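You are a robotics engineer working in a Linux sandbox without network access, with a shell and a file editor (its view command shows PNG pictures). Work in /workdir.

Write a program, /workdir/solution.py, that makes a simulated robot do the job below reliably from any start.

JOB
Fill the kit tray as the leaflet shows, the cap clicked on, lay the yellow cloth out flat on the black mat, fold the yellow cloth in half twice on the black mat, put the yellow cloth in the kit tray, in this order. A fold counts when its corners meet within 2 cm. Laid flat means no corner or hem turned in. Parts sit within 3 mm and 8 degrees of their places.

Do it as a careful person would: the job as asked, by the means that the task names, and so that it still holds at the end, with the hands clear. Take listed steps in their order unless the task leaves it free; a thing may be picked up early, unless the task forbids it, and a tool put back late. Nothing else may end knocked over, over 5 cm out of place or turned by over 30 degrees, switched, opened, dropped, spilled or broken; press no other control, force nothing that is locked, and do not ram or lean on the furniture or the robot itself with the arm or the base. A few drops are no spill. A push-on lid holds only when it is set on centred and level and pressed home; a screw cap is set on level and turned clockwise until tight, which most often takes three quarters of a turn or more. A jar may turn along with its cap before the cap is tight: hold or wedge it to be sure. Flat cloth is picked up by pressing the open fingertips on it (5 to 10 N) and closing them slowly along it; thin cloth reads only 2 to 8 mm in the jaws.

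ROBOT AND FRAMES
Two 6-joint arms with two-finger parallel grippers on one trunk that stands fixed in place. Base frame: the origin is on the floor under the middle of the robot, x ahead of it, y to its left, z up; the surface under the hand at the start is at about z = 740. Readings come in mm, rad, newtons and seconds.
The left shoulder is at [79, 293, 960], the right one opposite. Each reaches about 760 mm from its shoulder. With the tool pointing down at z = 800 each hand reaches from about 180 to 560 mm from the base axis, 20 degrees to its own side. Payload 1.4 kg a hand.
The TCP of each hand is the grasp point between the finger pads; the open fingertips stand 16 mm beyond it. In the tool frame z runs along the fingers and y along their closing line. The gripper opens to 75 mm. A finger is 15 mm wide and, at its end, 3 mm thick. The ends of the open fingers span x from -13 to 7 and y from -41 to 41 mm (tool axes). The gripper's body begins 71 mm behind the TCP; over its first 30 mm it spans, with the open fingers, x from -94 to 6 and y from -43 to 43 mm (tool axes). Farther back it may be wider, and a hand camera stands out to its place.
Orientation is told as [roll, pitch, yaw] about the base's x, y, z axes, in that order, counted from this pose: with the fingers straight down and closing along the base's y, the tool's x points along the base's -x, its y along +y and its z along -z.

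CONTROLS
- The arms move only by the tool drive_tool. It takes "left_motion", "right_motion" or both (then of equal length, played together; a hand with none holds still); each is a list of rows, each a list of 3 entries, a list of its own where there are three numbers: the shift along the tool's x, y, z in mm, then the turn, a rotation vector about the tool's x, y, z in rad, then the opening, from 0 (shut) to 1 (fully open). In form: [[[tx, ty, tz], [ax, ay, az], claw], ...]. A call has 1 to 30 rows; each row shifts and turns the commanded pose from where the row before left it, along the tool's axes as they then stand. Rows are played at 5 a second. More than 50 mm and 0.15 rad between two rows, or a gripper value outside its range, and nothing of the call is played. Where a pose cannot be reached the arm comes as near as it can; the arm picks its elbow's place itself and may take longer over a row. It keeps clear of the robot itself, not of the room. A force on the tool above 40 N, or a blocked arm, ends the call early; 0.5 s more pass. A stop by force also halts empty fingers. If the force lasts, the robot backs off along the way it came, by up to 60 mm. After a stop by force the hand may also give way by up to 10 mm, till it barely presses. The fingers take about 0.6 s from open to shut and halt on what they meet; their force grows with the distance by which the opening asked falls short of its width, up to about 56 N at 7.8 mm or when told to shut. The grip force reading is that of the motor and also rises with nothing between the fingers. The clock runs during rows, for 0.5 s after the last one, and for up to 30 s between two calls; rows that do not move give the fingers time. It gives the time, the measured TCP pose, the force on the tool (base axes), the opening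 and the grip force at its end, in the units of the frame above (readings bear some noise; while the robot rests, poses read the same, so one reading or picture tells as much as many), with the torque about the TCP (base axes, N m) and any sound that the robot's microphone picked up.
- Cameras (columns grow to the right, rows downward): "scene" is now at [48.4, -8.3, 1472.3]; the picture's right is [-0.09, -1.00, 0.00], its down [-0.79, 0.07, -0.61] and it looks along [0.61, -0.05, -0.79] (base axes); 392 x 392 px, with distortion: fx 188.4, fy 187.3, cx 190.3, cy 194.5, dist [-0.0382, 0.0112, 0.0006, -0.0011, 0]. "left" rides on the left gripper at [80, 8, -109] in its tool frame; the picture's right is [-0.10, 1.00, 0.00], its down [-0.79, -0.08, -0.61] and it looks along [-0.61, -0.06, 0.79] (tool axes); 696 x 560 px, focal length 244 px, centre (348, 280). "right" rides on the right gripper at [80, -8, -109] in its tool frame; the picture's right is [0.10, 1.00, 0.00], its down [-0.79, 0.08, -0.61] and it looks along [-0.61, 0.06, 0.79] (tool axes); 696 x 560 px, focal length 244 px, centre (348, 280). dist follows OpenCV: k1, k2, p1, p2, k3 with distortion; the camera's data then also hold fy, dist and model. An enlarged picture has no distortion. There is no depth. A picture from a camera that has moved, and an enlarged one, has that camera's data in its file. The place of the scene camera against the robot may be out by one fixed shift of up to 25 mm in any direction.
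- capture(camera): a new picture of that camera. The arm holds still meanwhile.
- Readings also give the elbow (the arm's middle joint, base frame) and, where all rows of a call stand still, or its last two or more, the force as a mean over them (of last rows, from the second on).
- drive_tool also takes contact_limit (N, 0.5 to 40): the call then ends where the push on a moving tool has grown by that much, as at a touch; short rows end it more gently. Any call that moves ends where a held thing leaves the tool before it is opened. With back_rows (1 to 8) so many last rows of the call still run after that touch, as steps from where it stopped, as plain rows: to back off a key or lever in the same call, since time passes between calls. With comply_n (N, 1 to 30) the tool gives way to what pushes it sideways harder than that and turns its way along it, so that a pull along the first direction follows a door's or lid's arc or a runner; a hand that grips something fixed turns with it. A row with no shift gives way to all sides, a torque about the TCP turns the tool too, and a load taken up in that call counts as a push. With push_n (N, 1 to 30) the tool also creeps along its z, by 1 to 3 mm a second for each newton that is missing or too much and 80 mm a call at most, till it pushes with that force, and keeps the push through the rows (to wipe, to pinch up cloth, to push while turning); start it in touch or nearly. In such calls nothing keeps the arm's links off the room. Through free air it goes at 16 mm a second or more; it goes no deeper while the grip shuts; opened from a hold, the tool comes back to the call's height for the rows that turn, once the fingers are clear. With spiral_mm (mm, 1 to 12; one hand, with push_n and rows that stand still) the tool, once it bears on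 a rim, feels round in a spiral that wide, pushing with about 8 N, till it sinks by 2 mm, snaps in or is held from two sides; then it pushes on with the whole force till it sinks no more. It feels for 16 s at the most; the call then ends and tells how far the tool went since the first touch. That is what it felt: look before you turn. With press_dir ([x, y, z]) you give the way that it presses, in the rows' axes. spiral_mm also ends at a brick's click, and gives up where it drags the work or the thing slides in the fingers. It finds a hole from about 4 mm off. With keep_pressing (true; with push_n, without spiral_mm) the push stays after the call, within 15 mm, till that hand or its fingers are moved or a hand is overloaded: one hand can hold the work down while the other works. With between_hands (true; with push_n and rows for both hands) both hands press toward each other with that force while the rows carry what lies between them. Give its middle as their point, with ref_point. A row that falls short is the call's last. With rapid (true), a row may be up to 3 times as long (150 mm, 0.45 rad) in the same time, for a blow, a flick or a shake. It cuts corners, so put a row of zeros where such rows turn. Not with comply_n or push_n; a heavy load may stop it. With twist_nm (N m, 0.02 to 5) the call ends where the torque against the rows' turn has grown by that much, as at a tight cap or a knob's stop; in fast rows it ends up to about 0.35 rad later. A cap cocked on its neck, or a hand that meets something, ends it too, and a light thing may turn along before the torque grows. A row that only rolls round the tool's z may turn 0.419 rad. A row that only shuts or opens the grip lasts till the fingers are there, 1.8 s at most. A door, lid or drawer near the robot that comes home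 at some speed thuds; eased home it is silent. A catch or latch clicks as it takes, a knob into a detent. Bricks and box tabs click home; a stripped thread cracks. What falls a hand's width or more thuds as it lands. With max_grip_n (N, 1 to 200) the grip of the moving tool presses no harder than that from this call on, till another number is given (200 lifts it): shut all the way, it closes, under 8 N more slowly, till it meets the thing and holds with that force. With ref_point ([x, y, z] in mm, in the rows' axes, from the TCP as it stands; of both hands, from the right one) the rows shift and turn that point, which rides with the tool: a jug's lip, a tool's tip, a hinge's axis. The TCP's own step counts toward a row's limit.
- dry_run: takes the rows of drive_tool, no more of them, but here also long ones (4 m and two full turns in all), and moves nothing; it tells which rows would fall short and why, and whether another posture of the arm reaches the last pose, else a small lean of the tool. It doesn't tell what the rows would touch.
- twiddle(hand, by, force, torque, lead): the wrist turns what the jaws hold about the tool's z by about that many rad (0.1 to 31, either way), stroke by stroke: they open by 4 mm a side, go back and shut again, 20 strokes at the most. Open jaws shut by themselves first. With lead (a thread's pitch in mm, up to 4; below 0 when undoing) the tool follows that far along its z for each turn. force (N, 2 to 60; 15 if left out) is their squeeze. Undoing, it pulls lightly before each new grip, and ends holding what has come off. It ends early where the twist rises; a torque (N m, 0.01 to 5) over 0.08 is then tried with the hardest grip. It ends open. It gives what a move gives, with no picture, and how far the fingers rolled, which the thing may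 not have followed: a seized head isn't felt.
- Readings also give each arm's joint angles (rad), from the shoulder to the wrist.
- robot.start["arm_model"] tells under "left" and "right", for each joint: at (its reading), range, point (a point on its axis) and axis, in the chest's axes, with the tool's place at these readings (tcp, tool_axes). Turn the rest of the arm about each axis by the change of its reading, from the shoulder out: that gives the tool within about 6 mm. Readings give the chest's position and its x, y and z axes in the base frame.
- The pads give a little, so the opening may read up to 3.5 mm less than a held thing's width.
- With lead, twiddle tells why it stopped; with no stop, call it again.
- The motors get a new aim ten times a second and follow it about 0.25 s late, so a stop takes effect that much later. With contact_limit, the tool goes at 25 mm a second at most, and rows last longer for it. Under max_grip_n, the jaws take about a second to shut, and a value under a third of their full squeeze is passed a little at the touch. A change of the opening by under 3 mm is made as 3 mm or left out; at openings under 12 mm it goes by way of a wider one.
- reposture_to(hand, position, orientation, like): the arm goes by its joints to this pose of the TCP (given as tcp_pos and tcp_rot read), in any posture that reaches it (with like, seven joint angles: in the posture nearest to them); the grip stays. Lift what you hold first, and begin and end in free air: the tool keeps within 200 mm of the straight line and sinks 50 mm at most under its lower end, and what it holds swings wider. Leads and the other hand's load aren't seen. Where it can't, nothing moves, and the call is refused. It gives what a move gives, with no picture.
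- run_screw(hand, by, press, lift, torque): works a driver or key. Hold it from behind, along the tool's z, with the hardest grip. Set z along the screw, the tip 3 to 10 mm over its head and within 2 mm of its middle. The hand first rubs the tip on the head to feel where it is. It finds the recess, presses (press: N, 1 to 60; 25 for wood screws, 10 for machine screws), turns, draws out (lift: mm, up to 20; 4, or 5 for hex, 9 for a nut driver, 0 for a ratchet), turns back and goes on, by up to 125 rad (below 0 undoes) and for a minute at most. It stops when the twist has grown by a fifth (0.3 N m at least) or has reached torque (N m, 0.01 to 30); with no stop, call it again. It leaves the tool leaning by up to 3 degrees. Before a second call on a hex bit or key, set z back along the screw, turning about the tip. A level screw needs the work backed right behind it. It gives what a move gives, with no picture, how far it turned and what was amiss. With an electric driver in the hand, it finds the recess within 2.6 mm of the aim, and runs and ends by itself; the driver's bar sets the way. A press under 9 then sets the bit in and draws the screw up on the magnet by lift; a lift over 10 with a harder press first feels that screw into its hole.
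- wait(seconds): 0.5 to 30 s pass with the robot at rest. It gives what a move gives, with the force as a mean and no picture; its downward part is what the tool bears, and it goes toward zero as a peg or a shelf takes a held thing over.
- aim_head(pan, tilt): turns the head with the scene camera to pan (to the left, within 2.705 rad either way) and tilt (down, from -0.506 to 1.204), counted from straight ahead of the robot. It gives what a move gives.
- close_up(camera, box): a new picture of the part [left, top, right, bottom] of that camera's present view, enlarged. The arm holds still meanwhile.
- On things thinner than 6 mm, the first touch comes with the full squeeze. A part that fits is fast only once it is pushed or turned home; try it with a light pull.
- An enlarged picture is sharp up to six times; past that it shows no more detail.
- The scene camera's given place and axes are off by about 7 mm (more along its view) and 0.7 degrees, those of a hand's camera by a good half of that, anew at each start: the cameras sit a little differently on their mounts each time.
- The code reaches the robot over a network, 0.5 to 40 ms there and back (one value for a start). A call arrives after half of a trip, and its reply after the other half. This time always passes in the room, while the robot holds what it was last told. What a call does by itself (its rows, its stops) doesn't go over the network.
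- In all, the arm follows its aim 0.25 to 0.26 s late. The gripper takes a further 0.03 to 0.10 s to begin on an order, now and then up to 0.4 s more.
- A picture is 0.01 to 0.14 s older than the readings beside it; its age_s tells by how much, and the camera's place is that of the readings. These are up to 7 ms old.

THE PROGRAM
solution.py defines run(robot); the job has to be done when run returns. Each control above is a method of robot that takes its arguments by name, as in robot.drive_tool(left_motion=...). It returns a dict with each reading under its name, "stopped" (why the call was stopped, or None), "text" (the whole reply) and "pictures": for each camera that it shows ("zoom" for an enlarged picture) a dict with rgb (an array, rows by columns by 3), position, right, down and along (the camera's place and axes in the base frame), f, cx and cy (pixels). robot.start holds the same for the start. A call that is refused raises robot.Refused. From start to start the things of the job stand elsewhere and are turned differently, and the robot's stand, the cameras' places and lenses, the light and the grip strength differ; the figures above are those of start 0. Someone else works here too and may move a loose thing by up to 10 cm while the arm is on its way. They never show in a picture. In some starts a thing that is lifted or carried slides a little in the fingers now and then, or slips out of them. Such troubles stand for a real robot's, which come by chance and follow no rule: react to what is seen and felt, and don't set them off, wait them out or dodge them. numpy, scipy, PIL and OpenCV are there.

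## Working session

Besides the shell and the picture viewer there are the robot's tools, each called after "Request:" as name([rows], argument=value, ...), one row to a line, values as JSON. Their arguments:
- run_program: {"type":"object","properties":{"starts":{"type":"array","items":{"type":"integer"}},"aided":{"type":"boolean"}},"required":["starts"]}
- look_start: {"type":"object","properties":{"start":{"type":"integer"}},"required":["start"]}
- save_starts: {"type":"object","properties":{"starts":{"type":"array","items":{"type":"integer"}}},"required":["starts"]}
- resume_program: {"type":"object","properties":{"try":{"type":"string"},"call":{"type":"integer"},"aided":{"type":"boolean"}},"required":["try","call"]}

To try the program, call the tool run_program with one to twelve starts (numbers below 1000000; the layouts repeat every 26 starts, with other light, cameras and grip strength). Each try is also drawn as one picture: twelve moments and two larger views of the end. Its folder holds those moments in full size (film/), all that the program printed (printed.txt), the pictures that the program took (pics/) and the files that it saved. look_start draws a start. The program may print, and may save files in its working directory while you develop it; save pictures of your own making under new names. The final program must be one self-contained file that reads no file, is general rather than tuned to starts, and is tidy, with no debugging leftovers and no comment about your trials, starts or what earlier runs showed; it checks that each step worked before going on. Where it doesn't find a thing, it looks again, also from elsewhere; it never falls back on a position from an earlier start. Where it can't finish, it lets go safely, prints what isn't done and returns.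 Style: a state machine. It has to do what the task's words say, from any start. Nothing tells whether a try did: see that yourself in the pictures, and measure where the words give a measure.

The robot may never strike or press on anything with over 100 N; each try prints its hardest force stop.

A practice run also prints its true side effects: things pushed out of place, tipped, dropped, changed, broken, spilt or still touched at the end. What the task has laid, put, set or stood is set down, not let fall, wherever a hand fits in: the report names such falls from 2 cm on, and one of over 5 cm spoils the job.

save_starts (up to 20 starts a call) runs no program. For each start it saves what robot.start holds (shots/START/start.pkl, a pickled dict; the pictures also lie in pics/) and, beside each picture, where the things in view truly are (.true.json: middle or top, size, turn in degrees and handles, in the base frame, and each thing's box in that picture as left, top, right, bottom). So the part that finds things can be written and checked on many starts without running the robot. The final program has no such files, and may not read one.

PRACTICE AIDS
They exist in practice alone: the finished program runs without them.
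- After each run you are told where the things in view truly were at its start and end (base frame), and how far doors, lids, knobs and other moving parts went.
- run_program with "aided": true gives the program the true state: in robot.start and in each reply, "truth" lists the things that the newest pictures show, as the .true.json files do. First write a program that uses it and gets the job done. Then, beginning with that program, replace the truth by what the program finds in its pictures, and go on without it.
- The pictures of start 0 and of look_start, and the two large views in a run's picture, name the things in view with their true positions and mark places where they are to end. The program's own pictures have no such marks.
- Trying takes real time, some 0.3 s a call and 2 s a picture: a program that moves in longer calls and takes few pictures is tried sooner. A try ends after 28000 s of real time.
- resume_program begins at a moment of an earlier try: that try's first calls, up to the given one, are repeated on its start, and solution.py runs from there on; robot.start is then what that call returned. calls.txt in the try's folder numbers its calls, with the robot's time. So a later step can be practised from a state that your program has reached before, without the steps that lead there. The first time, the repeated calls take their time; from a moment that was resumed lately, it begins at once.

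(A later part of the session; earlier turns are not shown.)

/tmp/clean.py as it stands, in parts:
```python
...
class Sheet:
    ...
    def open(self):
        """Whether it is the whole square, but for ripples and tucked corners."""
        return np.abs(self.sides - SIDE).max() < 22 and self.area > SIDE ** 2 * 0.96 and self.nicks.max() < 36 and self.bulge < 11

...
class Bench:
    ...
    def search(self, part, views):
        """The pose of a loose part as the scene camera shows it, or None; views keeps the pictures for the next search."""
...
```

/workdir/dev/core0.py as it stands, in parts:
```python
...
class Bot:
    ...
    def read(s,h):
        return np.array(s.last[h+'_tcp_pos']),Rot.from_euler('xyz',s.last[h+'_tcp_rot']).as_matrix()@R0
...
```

```bash
cd /workdir; for n in 287 294 295; do echo == $n; ls runs/181_start$n/pics | wc -l; cat runs/181_start$n/printed.txt | tail -3; done; ls runs/181_start294/pics | tail -30 | tr '\n' ' '; grep -n "def sight" -A22 src/59_parts.py
```

```text
== 287
516
Stopped in the step 'lay_out', as it takes too many steps. Not done: laying the cloth out flat, folding it twice, putting the cloth in the tray.
== 294
856
Stopped in the step 'fill', as the cap was not picked up. Not done: putting the cap in its place, putting the brush in its place, putting the tube in its place, laying the cloth out flat, folding it twice, putting the cloth in the tray.
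== 295
618
Stopped in the step 'lay_out', as it takes too many steps. Not done: laying the cloth out flat, folding it twice, putting the cloth in the tray.
901_zoom.json 901_zoom.png 902_zoom.json 902_zoom.png 903_zoom.json 903_zoom.png 904_zoom.json 904_zoom.png 905_zoom.json 905_zoom.png 906_zoom.json 906_zoom.png 907_zoom.json 907_zoom.png 908_zoom.json 908_zoom.png 909_zoom.json 909_zoom.png 910_zoom.json 910_zoom.png 911_zoom.json 911_zoom.png 912_zoom.json 912_zoom.png 915_zoom.json 915_zoom.png 920_zoom.json 920_zoom.png 921_left.json 921_left.png 80:    def sight(self, hold):
81-        """Look at the part from before it; its pose, or None."""
82-        arm, part = hold.arm, hold.part
83-        around = np.vstack([part.hull(*hold.pose) + np.r_[offset, 0] for offset in box_corners([18, 18])])
84-        return (self.bench.spot(part, self.rig.hand_zoom(arm, around), hold.pose[0], 35)
85-                or self.bench.spot(part, self.rig.hand_view(arm), hold.pose[0]))
86-
87-    def pick(self, hold):
88-        """True if the hand has lifted the part."""
89-        rig, arm, part, axes = self.rig, hold.arm, hold.part, hold.axes
90-        back, opening = axes[:, 2] * self.STAND_OFF, (2 * part.radius + 22) / FULL_GAP
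91-        rig.park(rig.other(arm))
92-        rig.swing({arm: rig.joint_path(arm, [(hold.pose[0] + hold.offset - back, axes)])[0]}, claws={arm: opening})
93-        pose = self.sight(hold)
94-        log('   sight', part.name, pose and (pose[0] - hold.pose[0]).round(1))
95-        if pose is None or norm(pose[0] - hold.pose[0]) > 20 or pose[1] @ hold.pose[1] < 0.97:
96-            return False
97-        position = pose[0] + hold.offset
98-        position = next((position - axes[:, 2] * short for short in (0, 3) if arm.reach((position - axes[:, 2] * short, axes), 0.03) is not None),
99-                        position - axes[:, 2] * 6)
100-        rig.line(arm, (position - back * 0.7, axes), (position - back * 0.2, axes), step=12)
101-        rig.line(arm, (position, axes), step=7)
102-        rig.settle(arm, within=3)
```

View /workdir/runs/181_start294/film.png

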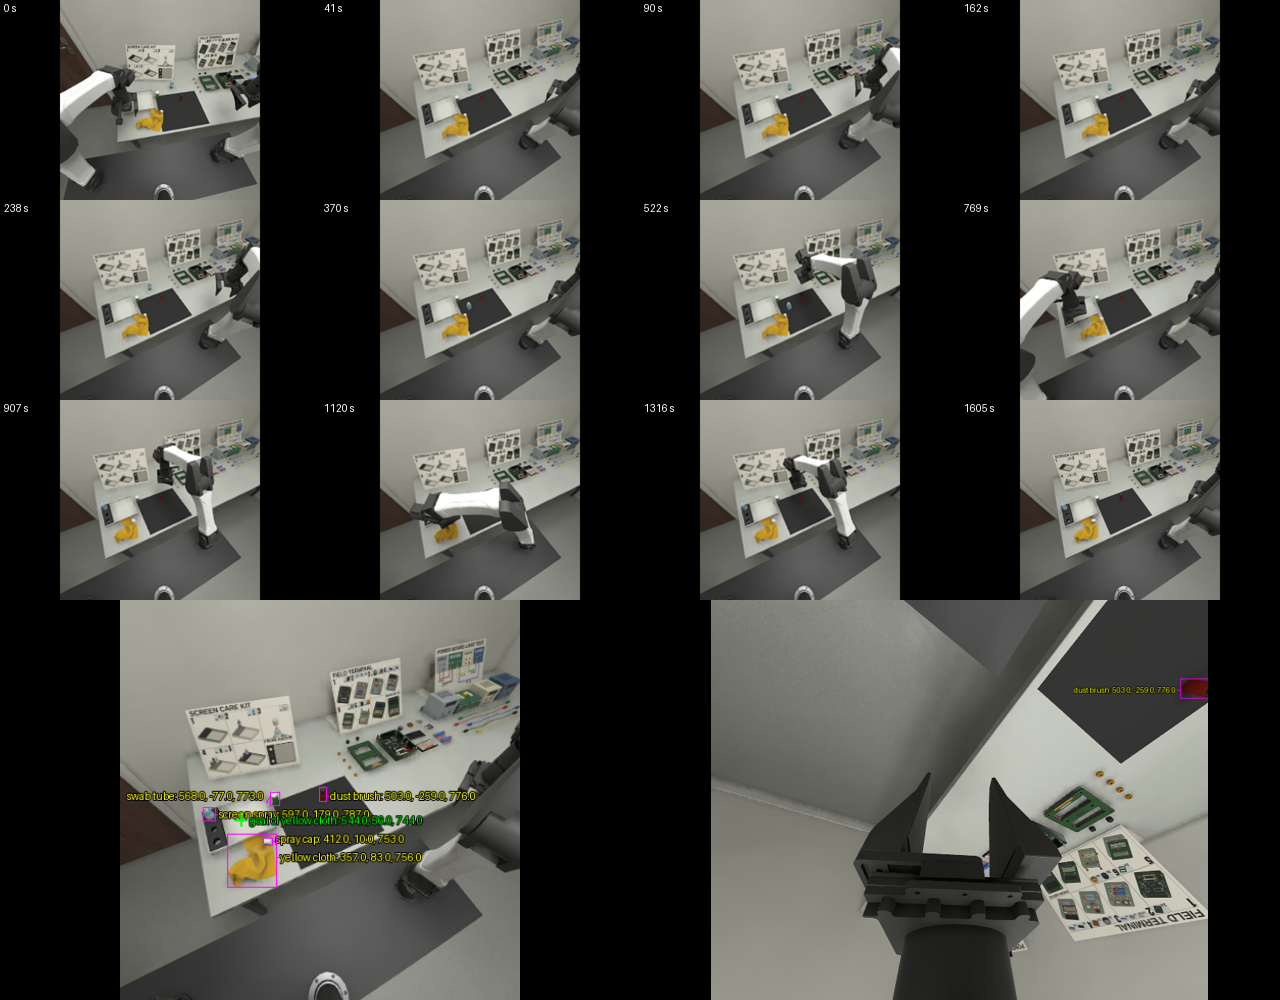

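```bash
cd /workdir && python3 - <<'EOF'
import itertools, re
rows=[l.split() for l in open('runs/181_start294/calls.txt') if re.match(r'\s*\d+ ',l)]
out=[]
for k,g in itertools.groupby(rows,key=lambda r:r[3]):
    g=list(g)
    if len(g)>=6 or k=='aim_head': out.append(f"{g[0][0]}@{float(g[0][1]):.0f}:{k[:5]}x{len(g)}")
print(' '.join(out))
EOF
sed -n '/def look_for/,/def check_seats/p' src/58_bench.py; grep -n "def spot" -A28 src/58_bench.py
```

```text
4@7:aim_hx1 7@9:aim_hx1 45@71:closex15 105@219:closex14 133@260:drivex6 139@271:closex14 194@401:closex14 242@528:drivex14 256@552:closex14 288@597:drivex21 315@615:drivex21 342@633:drivex19 361@654:closex14 414@785:closex14 441@832:drivex11 452@852:closex14 475@876:closex14 526@989:closex14 552@1020:closex14 575@1044:closex14 624@1158:closex15 678@1282:closex14 734@1419:closex14 757@1450:closex15 783@1483:closex14 811@1527:closex14 839@1571:closex14
    def look_for(self, parts):
        """Find these loose parts with the scene camera, or else with the hands' cameras; gives those that none shows."""
        views = {}
        for part in sorted(parts, key=lambda part: part is CAP):
            self.put(part, self.search(part, views))
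        away = unit(self.cloth.mean(0) - self.rig.scene["position"][:2])
        for xy in [self.cloth[(self.cloth @ away).argmax()], self.cloth.mean(0), *self.rig.mat.world(self.TILES)]:
            missing = [part for part in parts if part not in self.poses]
            view = missing and self.rig.peek(at(xy + box_corners([90, 90])), enlarged=True)
            for part in missing if view else ():
                self.put(part, self.spot(part, view)); log('   peeked', part.name, self.poses.get(part))
        return [part for part in parts if part not in self.poses]

    def stands_right(self, part, view):
        """Whether the part's colour shows, and keeps within the outline that it has when it is in its place."""
        foot, axis = self.poses[part]
        rings = [foot + axis * height + at(towards(np.arange(12) * np.pi / 6) * (part.radius + out), -TABLE_Z)
                 for out, over in ((3, 4), (22, 22)) for height in (0, part.bands[-1][1] + over)]
        inner, outer = (view.covered(np.vstack(pair)) for pair in (rings[:2], rings[2:]))
        coloured = (part.tone(view) > 0.42) & outer
        log('   stands', part.name, coloured.sum(), inner.sum(), (coloured & ~inner).sum())
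        return coloured.sum() > 0.04 * inner.sum() and (coloured & ~inner).sum() <= 0.15 * coloured.sum() + 20

    def cloth_unmoved(self):
        """Whether the scene camera shows the cloth's edge where it was seen last."""
        view = self.rig.scene_view(np.vstack([at(self.cloth + offset) for offset in box_corners([14, 14])]))
        inward = left_of(unit(np.roll(self.cloth, -4, 0) - np.roll(self.cloth, 4, 0)))
        pixels = view.project(at(np.array([self.cloth + inward * 7, self.cloth - inward * 7]), 4))
        inner, outer = sample(yellowness(view.rgb), pixels)[:, view.sees(pixels).all(0)] > 0.6
        log('   unmoved', (outer | ~inner).sum(), len(inner))
        return (outer | ~inner).sum() < 0.5 * len(inner) + 30

    def look_at_cloth(self, height=3.0, closely=False):
        """True if the cameras show the cloth; closely, a hand's camera fills in what the scene camera does not show."""
        rig = self.rig
        rough = cloth_outline([self.wide_view()], height, rig.mat.world([0, 130]), 420, 3)[0]
        if rough is None or not closely:
            self.cloth = rough
            return rough is not None
        views = self.views = [rig.scene_view(np.vstack([at(rough + offset, height) for offset in box_corners([14, 14])]))]; G['view'] = views[0]
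        while True:
            self.cloth, cut = cloth_outline(views, height, (rough.min(0) + rough.max(0)) / 2, np.ptp(rough, axis=0).max() / 2 + 70, 0.7)
            if self.cloth is None or len(cut) == 0 or len(views) > 2:
                return self.cloth is not None
            view = rig.peek(at(cut[np.argsort(cut[:, 0])[len(cut) // 2]] + box_corners([55, 55]))); log('   peek', len(cut), cut.mean(0), view is not None)
            if view is None:
                return True
            views.append(view); G['peek'] = view
82:    def spot(self, part, view, near=None, within=130.0):
83-        """The pose of a loose part in a picture, or None."""
84-        if part is CAP:
85-            for other, pose in self.poses.items():
86-                mask = view.covered(other.hull(*pose)) & (other is not CAP)
87-                if near is not None and norm(pose[0] - view.position) > norm(near - view.position):
88-                    mask &= ~view.covered(CAP.hull(near, UP), view.f / 40)
89-                view.hidden |= mask
90-
91-        def allowed(xy):
92-            outside = (np.abs(self.tray.local(xy)) > Tray.HALF + 5).any(-1) | self.in_bed(xy) & (part is not CAP)
93-            return self.on_bench(xy) & outside & (near is None or norm(xy - near[:2]) < within)
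94-
95-        return part.find(view, allowed)
96-
97-    def tile(self, xy, half=130):
98-        return self.rig.scene_view(np.vstack([at(xy[:2] + box_corners([half, half]), height) for height in (0, 60)]))
99-
100-    def search(self, part, views):
101-        """The pose of a loose part as the scene camera shows it, or None; views keeps the pictures for the next search."""
102-        tiles, last, lying = self.rig.mat.world(self.TILES), self.poses.get(part), None
103-        for i in range(len(tiles)) if last is None else np.argsort(norm(tiles - last[0][:2])):
104-            if i not in views:
105-                views[i] = self.tile(tiles[i])
106-            rough = self.spot(part, views[i])
107-            pose = rough and self.spot(part, self.tile(rough[0], 70), rough[0], 40)
108-            if pose and pose[1][2] > 0.5:
109-                return pose
110-            lying = lying or pose
```

```bash
cd /workdir && python3 - <<'EOF'
import glob, re, json
from PIL import Image, ImageDraw
fs=sorted(glob.glob('runs/181_start294/pics/*.png'), key=lambda f:int(re.search(r'/(\d+)_',f).group(1)))
sel=fs[8:400:14][:28]
W=Image.new('RGB',(7*200,4*200))
for i,f in enumerate(sel):
    im=Image.open(f).convert('RGB'); im.thumbnail((200,200)); ImageDraw.Draw(im).text((2,2),f.split('/')[-1][:-4],fill=(255,0,255)); W.paste(im,(i%7*200,i//7*200))
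W.save('/tmp/m294.png')
EOF
```

```text
(no output)
```

View /tmp/m294.png

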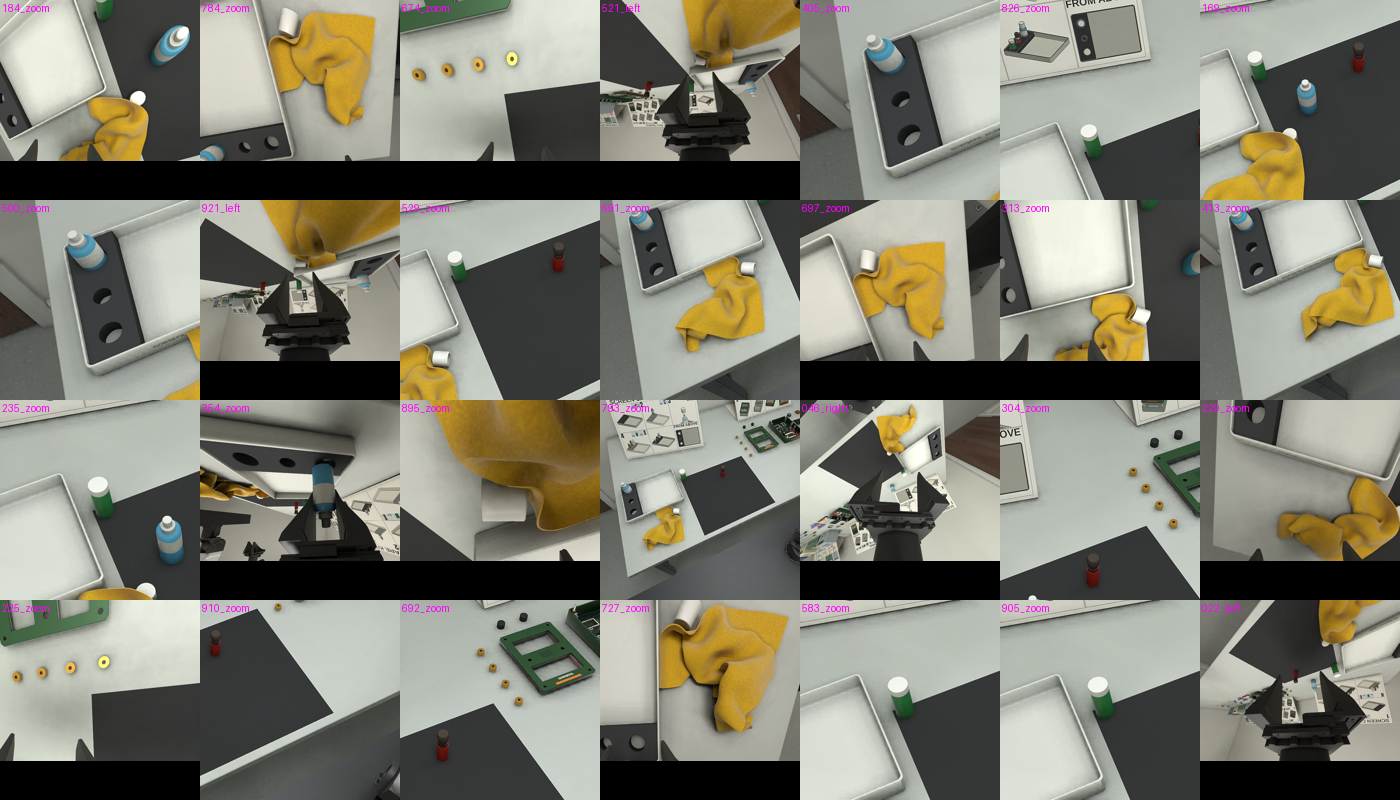

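```bash
cd /workdir && python3 - <<'EOF'
import glob, re, json, os
import numpy as np
from PIL import Image, ImageDraw
for n in (287,295):
    fs=sorted(glob.glob(f'runs/181_start{n}/pics/*_zoom.png'), key=lambda f:int(os.path.basename(f).split('_')[0]))
    sel=[]
    for f in fs:
        j=json.load(open(f[:-4]+'.json'))
        pos=j.get('position') or j.get('pos') or [0,0,0]
        if pos[2]<1350: continue
        im=Image.open(f).convert('RGB'); im.thumbnail((150,150)); a=np.asarray(im).astype(int)
        y=((a[...,0]-a[...,2]>70)&(a[...,1]-a[...,2]>45)).mean()
        if y>0.13: sel.append((f,im))
    print(n,len(fs),len(sel))
    sel=sel[-54:]
    W=Image.new('RGB',(9*150,6*150))
    for i,(f,im) in enumerate(sel):
        ImageDraw.Draw(im).text((2,2),os.path.basename(f)[:-9],fill=(255,0,255)); W.paste(im,(i%9*150,i//9*150))
    W.save(f'/tmp/m{n}.png')
EOF
```

```text
287 187 66
295 250 52
```

View /tmp/m287.png

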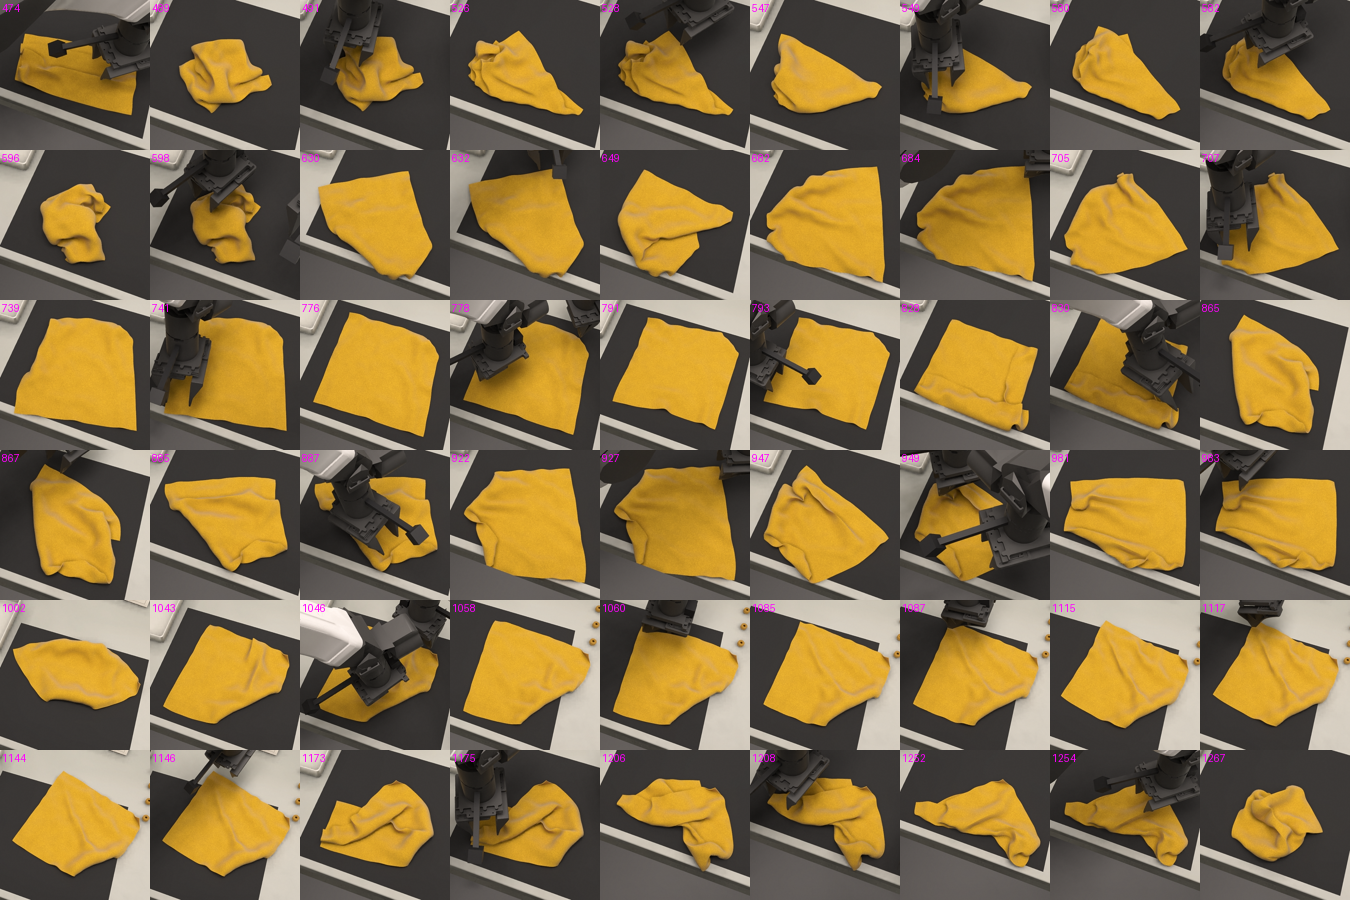

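View /tmp/m295.png

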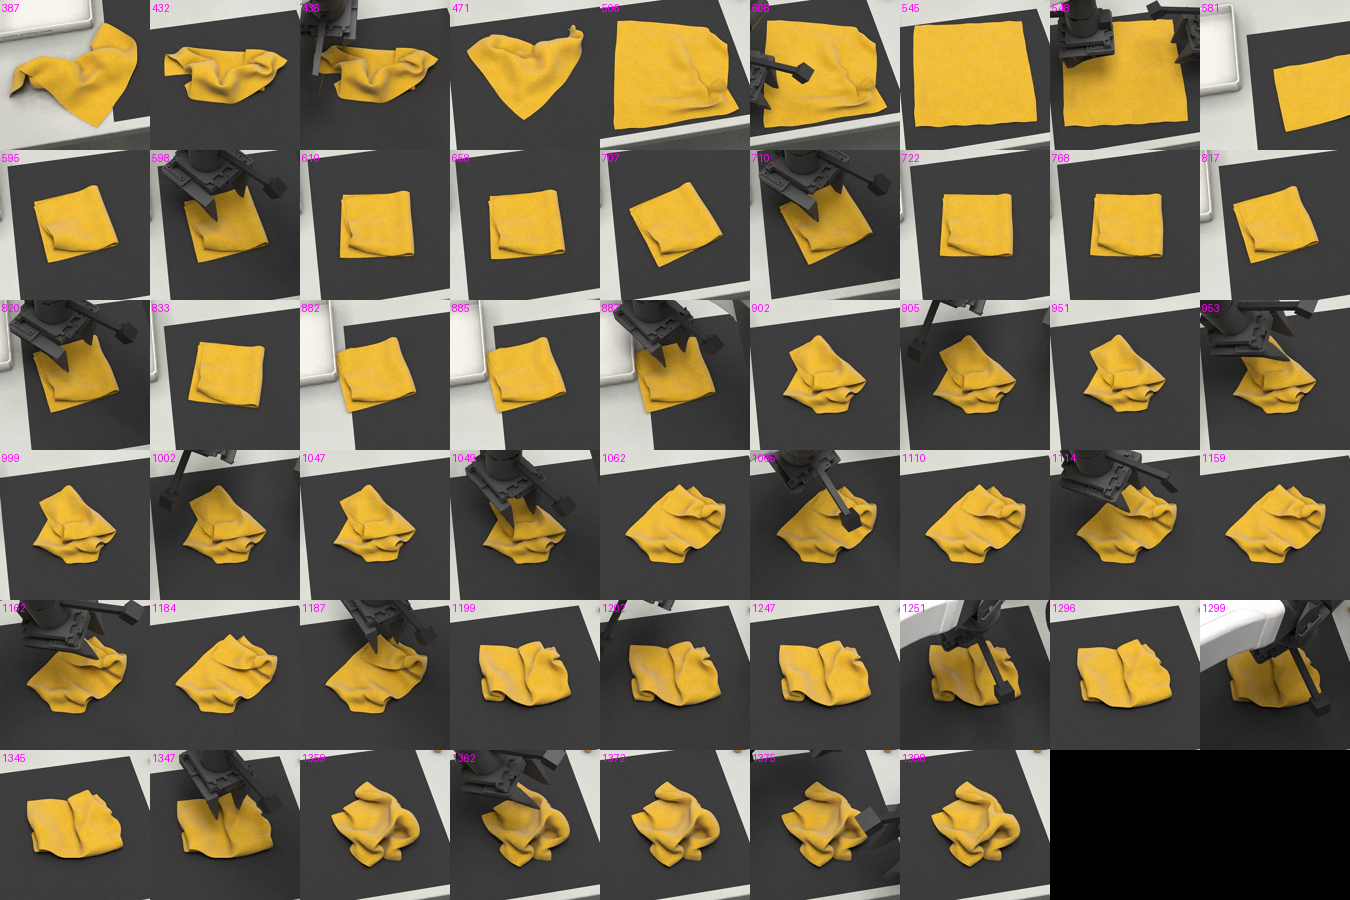

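```bash
cd /workdir && python3 - <<'EOF'
import itertools, re, glob, os
rows=[l.split() for l in open('runs/181_start295/calls.txt') if re.match(r'\s*\d+ ',l)]
print(open('runs/181_start295/calls.txt').read()[:200])
for lo,hi in ((575,640),(860,925)):
    print(' '.join(f"{r[0]}:{r[3][:3]}@{float(r[1]):.0f}" for r in rows[lo:hi])); print()
print(' '.join(sorted((os.path.basename(f)[:-4] for f in glob.glob('runs/181_start295/pics/*.png') if 608<int(os.path.basename(f).split('_')[0])<660 or 903<int(os.path.basename(f).split('_')[0])<952))))
EOF
sed -n '/def approach/,/def holds/p' src/60_cloth_moves.py | head -120
```

```text
1 0.8 s reposture_to
2 1.6 s reposture_to
3 4.9 s drive_tool
4 6.0 s aim_head
5 6.1 s capture
6 6.1 s close_up
7 7.9 s aim_head
8 7.9 s capture
9 8.0 s close_up
10 12.0 s drive_tool
11 12.0 s close_up
576:dri@846 577:dri@848 578:dri@849 579:dri@850 580:dri@852 581:dri@852 582:dri@855 583:dri@856 584:dri@857 585:dri@858 586:dri@859 587:dri@860 588:dri@861 589:dri@862 590:dri@863 591:dri@864 592:dri@866 593:dri@867 594:dri@869 595:dri@870 596:dri@872 597:dri@873 598:rep@874 599:dri@880 600:dri@882 601:dri@882 602:clo@882 603:clo@882 604:clo@882 605:dri@883 606:clo@883 607:clo@883 608:clo@884 609:dri@890 610:dri@891 611:clo@891 612:dri@892 613:dri@893 614:dri@894 615:dri@895 616:dri@896 617:dri@897 618:dri@898 619:dri@903 620:dri@904 621:dri@905 622:dri@906 623:dri@906 624:dri@907 625:dri@908 626:dri@910 627:dri@911 628:dri@912 629:dri@913 630:dri@914 631:dri@915 632:dri@917 633:dri@917 634:dri@920 635:dri@921 636:dri@923 637:dri@924 638:dri@926 639:dri@928 640:dri@930

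861:cap@1258 862:dri@1258 863:dri@1259 864:dri@1260 865:dri@1261 866:dri@1262 867:dri@1262 868:dri@1264 869:dri@1265 870:dri@1267 871:dri@1268 872:dri@1269 873:cap@1269 874:dri@1270 875:dri@1271 876:dri@1272 877:dri@1272 878:dri@1273 879:dri@1274 880:dri@1275 881:dri@1276 882:dri@1279 883:dri@1280 884:dri@1281 885:dri@1288 886:dri@1289 887:dri@1290 888:clo@1290 889:clo@1290 890:clo@1290 891:dri@1291 892:clo@1291 893:clo@1291 894:dri@1298 895:clo@1298 896:cap@1298 897:dri@1300 898:dri@1300 899:dri@1301 900:dri@1302 901:dri@1303 902:dri@1304 903:dri@1305 904:dri@1306 905:dri@1309 906:dri@1310 907:dri@1311 908:cap@1312 909:dri@1312 910:dri@1313 911:dri@1314 912:dri@1315 913:dri@1316 914:dri@1316 915:dri@1318 916:dri@1319 917:dri@1321 918:dri@1322 919:dri@1323 920:cap@1324 921:dri@1325 922:dri@1326 923:dri@1327 924:dri@1327 925:dri@1328

609_zoom 610_zoom 611_zoom 614_zoom 653_zoom 654_zoom 655_zoom 657_zoom 658_zoom 659_zoom 905_zoom 906_left 918_left 930_left 946_zoom 947_zoom 948_zoom 950_zoom 951_zoom
    def approach(self, spots, ways, opening, waiting=None):
        """Swing the hands to over {arm: xy}, while another may go to wait at the joint readings {arm: q}."""
        self.adopt(ways)
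        goals = {arm: self.rig.joint_path(arm, [self.pose(arm, xy, 60)])[0] for arm, xy in spots.items()} | (waiting or {})
        self.rig.swing(goals, claws=dict.fromkeys(goals, opening / FULL_GAP))
        untouched, self.untouched = self.untouched, False
        if untouched and not self.bench.cloth_unmoved():
            raise Trouble("the cloth has been moved")

    def pinch(self, spots, opening, push=6.0, slack=None):
        """Pinch the cloth at {arm: xy}, while a hand that holds it already gives way by {arm: shift}; True if all hold it."""
        rig, still = self.rig, {arm: (xy, xy) for arm, xy in spots.items()}
        self.hover(spots, 16, claws=dict.fromkeys(spots, opening / FULL_GAP))
        rig.settle(*spots, within=2.5)
        self.hover(spots, 2, step=6)
        self.slide(still, push, rows=2)
        self.holding |= set(spots)
        others = {arm: rig.joint_path(arm, [(arm.goal[0] + shift * min(i / 5, 1), arm.goal[1]) for i in range(1, 9)])
                  for arm, shift in (slack or {}).items()}
        if not self.slide(still, push, (opening, 0), others=others):
            rig.sync(*spots)
            self.slide(still, push, (0, 0), 4)
        self.hover(spots, 8, claws=dict.fromkeys(spots, 0))
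        return self.holds(*spots)

    def best_pinch(self, arm, near, outward, opening, give):
        """The spot and the (yaw, axes) that pinch the cloth the farthest outward, as the hand's camera shows it; or None."""
        rig, other, options = self.rig, self.rig.other(arm), []
        turns, tilt = np.array([0, -0.3, 0.3, -0.6, 0.6]), np.arcsin(-self.axes[arm][2, 0])
        rests = [other.balls(other.goal[0] + shift, other.goal[1]) for shift in (0, give)]
        for turn, spots in zip(turns, pinch_spots(rig.hand_view(arm), near, outward, towards(self.yaw[arm] + turns + np.pi / 2), opening)):
            index, change = grid(np.arange(len(spots)), np.arange(-3, 4) * 0.12)
            spots, axes = spots[index], hand_axes(self.yaw[arm] + turn, np.clip(tilt + change, -0.5, 1.0))
            good = self.can_touch(arm, spots, axes, opening, 0.05) & (rig.mat.local(spots)[:, 0] > -MAT_HALF[0] - 3)
            for height, rest in itertools.product((0, 55), rests):
                good[good] = ball_gap(arm.balls(tcp_for(at(spots[good], height), axes[good]), axes[good]), rest) > APART - 6
            merits = spots @ outward - 25 * abs(turn) - 8 * np.abs(change)
            options += [(merits[i], spots[i], (self.yaw[arm] + turn, axes[i])) for i in np.flatnonzero(good)]
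        return max(options, key=lambda option: option[0])[1:] if options else None

    def take(self, arm, near, outward, opening, give=np.zeros(3), within=np.inf):
        """Pinch the point of the cloth that juts outward, within so much of where the hand hovers; True if it holds.

        The other hand gives way by so much meanwhile."""
        for _ in range(3):
            found = self.best_pinch(arm, near, outward, opening, give)
            if found is None or norm(found[0] - near) > within:
                log('   no spot', arm.name, found and (found[0] - near).round())
                return False
            log('   take', arm.name, (found[0] - near).round(), round(found[1][0] - self.yaw[arm], 2))
            near, (self.yaw[arm], self.axes[arm]) = found
            self.hover({arm: near}, 50, claws={arm: opening / FULL_GAP})
            if self.pinch({arm: near}, opening, slack={self.rig.other(arm): give} if give.any() else None):
                self.bite[arm] = opening
                return True
            opening, give = opening + 10, np.zeros(3)
            self.hover({arm: near}, 55, claws={arm: opening / FULL_GAP})
            self.holding.discard(arm)
        return False

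    def spread(self, outward, opening=PINCH_GAP):
        """Let go by undoing the pinch: press on the cloth and draw the outer fingers along {arm: outward}."""
        self.axes = {arm: arm.goal[1] for arm in outward}
        spots = {arm: self.tip(arm)[:2] for arm in outward}
        ends = {}
        for arm, axes in self.axes.items():
            ends[arm] = spots[arm] + axes[:2, 1] * np.sign(axes[:2, 1] @ outward[arm]) * (opening / 2 + 5)
        self.hover(spots, 2, step=6)
        self.slide({arm: (xy, xy) for arm, xy in spots.items()}, 4, rows=2)
        self.slide({arm: (spots[arm], ends[arm]) for arm in spots}, 4, (0, opening + 8))
        self.holding -= set(spots)
        self.rise(ends)

    def holds(self, *arms):
```

```bash
cd /workdir && python3 - <<'EOF'
import glob, os, json
from PIL import Image, ImageDraw
names=['906_left','918_left','930_left']
fs=sorted(glob.glob('runs/181_start295/pics/*_left.png')+glob.glob('runs/181_start295/pics/*_right.png'), key=lambda f:int(os.path.basename(f).split('_')[0]))
fs=[f for f in fs if int(os.path.basename(f).split('_')[0])>900][:12]
W=Image.new('RGB',(4*348,3*280))
for i,f in enumerate(fs):
    im=Image.open(f).convert('RGB').resize((348,280)); j=json.load(open(f[:-4]+'.json')); ImageDraw.Draw(im).text((2,2),os.path.basename(f)[:-4]+' '+str([round(x) for x in j['position']]),fill=(255,0,255)); W.paste(im,(i%4*348,i//4*280))
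W.save('/tmp/h295.png')
EOF
sed -n '/def holds/,/^    def [a-z_]*(self, [a-z]*, /p' src/60_cloth_moves.py | head -8; sed -n '/    def slide/,/    def approach/p' src/60_cloth_moves.py | head -48
```

```text
    def holds(self, *arms):
        return all(0.5 < arm.gap < 25 for arm in arms)

    def carry_axes(self, arm, tip, turn, last, level=False, trail=None):
    def slide(self, strokes, push, gaps=None, rows=7, others=None):
        """Press the fingertips on the bench and draw them along {arm: (from, to)} while the jaws go through gaps."""
        paths = dict(others or {})
        for arm, (start, end) in strokes.items():
            touches = self.rig.joint_path(arm, [self.pose(arm, xy, 2) for xy in np.linspace(start, end, rows + 1)])
            paths[arm] = [q + arm.give(q, -UP * push) for q in touches]
        claws = None if gaps is None else dict.fromkeys(strokes, np.linspace(*gaps, rows + 1) / FULL_GAP)
        return self.rig.play(paths, claws)

    def shove_plan(self, tracks, turn):
        """The cost and the hands' axes for drawing fingertips along {arm: points} while they turn, or None.

        A hand that does it alone has its jaws open, so both of its fingertips must be level."""
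        options, ways = [], {}
        for arm, points in tracks.items():
            out = np.arctan2(*(points - arm.base).T[::-1])
            swing, tilt = grid(np.arange(-6, 7) * 0.3, np.arange(0, 0.91, 0.15))
            axes = hand_axes(out.mean() + swing[:, None] + turn * np.linspace(-0.5, 0.5, len(points)), tilt[:, None],
                             out if len(tracks) == 2 else None)
            good = self.can_touch(arm, points, axes, 0 if len(tracks) == 2 else 64).all(1)
            ways[arm], some = axes[good], [0, len(points) // 2, -1]
            balls = arm.balls(tcp_for(at(points), axes[good])[:, some], axes[good][:, some])
            options.append(((0.5 * tilt + 0.1 * swing ** 2)[good], balls))
        best = cheapest_pair(options)
        return best and (best[0], {arm: ways[arm][i] for arm, i in zip(ways, best[1])})

    def shove(self, tracks, axes, push=4.0):
        """Press the fingertips on the cloth and draw it along {arm: points}."""
        rig, starts = self.rig, {arm: points[0] for arm, points in tracks.items()}
        self.approach(starts, {arm: (0, axes[arm][0]) for arm in tracks}, 0 if len(tracks) == 2 else 64)
        self.hover(starts, 16)
        rig.settle(*starts, within=2.5)
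        self.hover(starts, 2, step=6)
        self.slide({arm: (xy, xy) for arm, xy in starts.items()}, push, rows=1)
        aims = {arm: points[-1] for arm, points in tracks.items()}
        ends = {arm: aims[arm] + self.touch(arm) - starts[arm] for arm in tracks}
        touches = {arm: rig.joint_path(arm, zip(tcp_for(at(tracks[arm], 2), axes[arm]), axes[arm])) for arm in tracks}
        rig.play({arm: [q + arm.give(q, -UP * push) for q in touches[arm]] for arm in tracks})
        self.axes = {arm: axes[arm][-1] for arm in tracks}
        for _ in range(3):
            strokes = {arm: (xy, xy + ends[arm] - self.touch(arm)) for arm, xy in aims.items()}
            if max(norm(end - start) for start, end in strokes.values()) < 2:
                break
            self.slide(strokes, push, rows=1)
            aims = {arm: end for arm, (_, end) in strokes.items()}
        self.rise({arm: self.touch(arm) for arm in tracks})

    def rise(self, spots):
```

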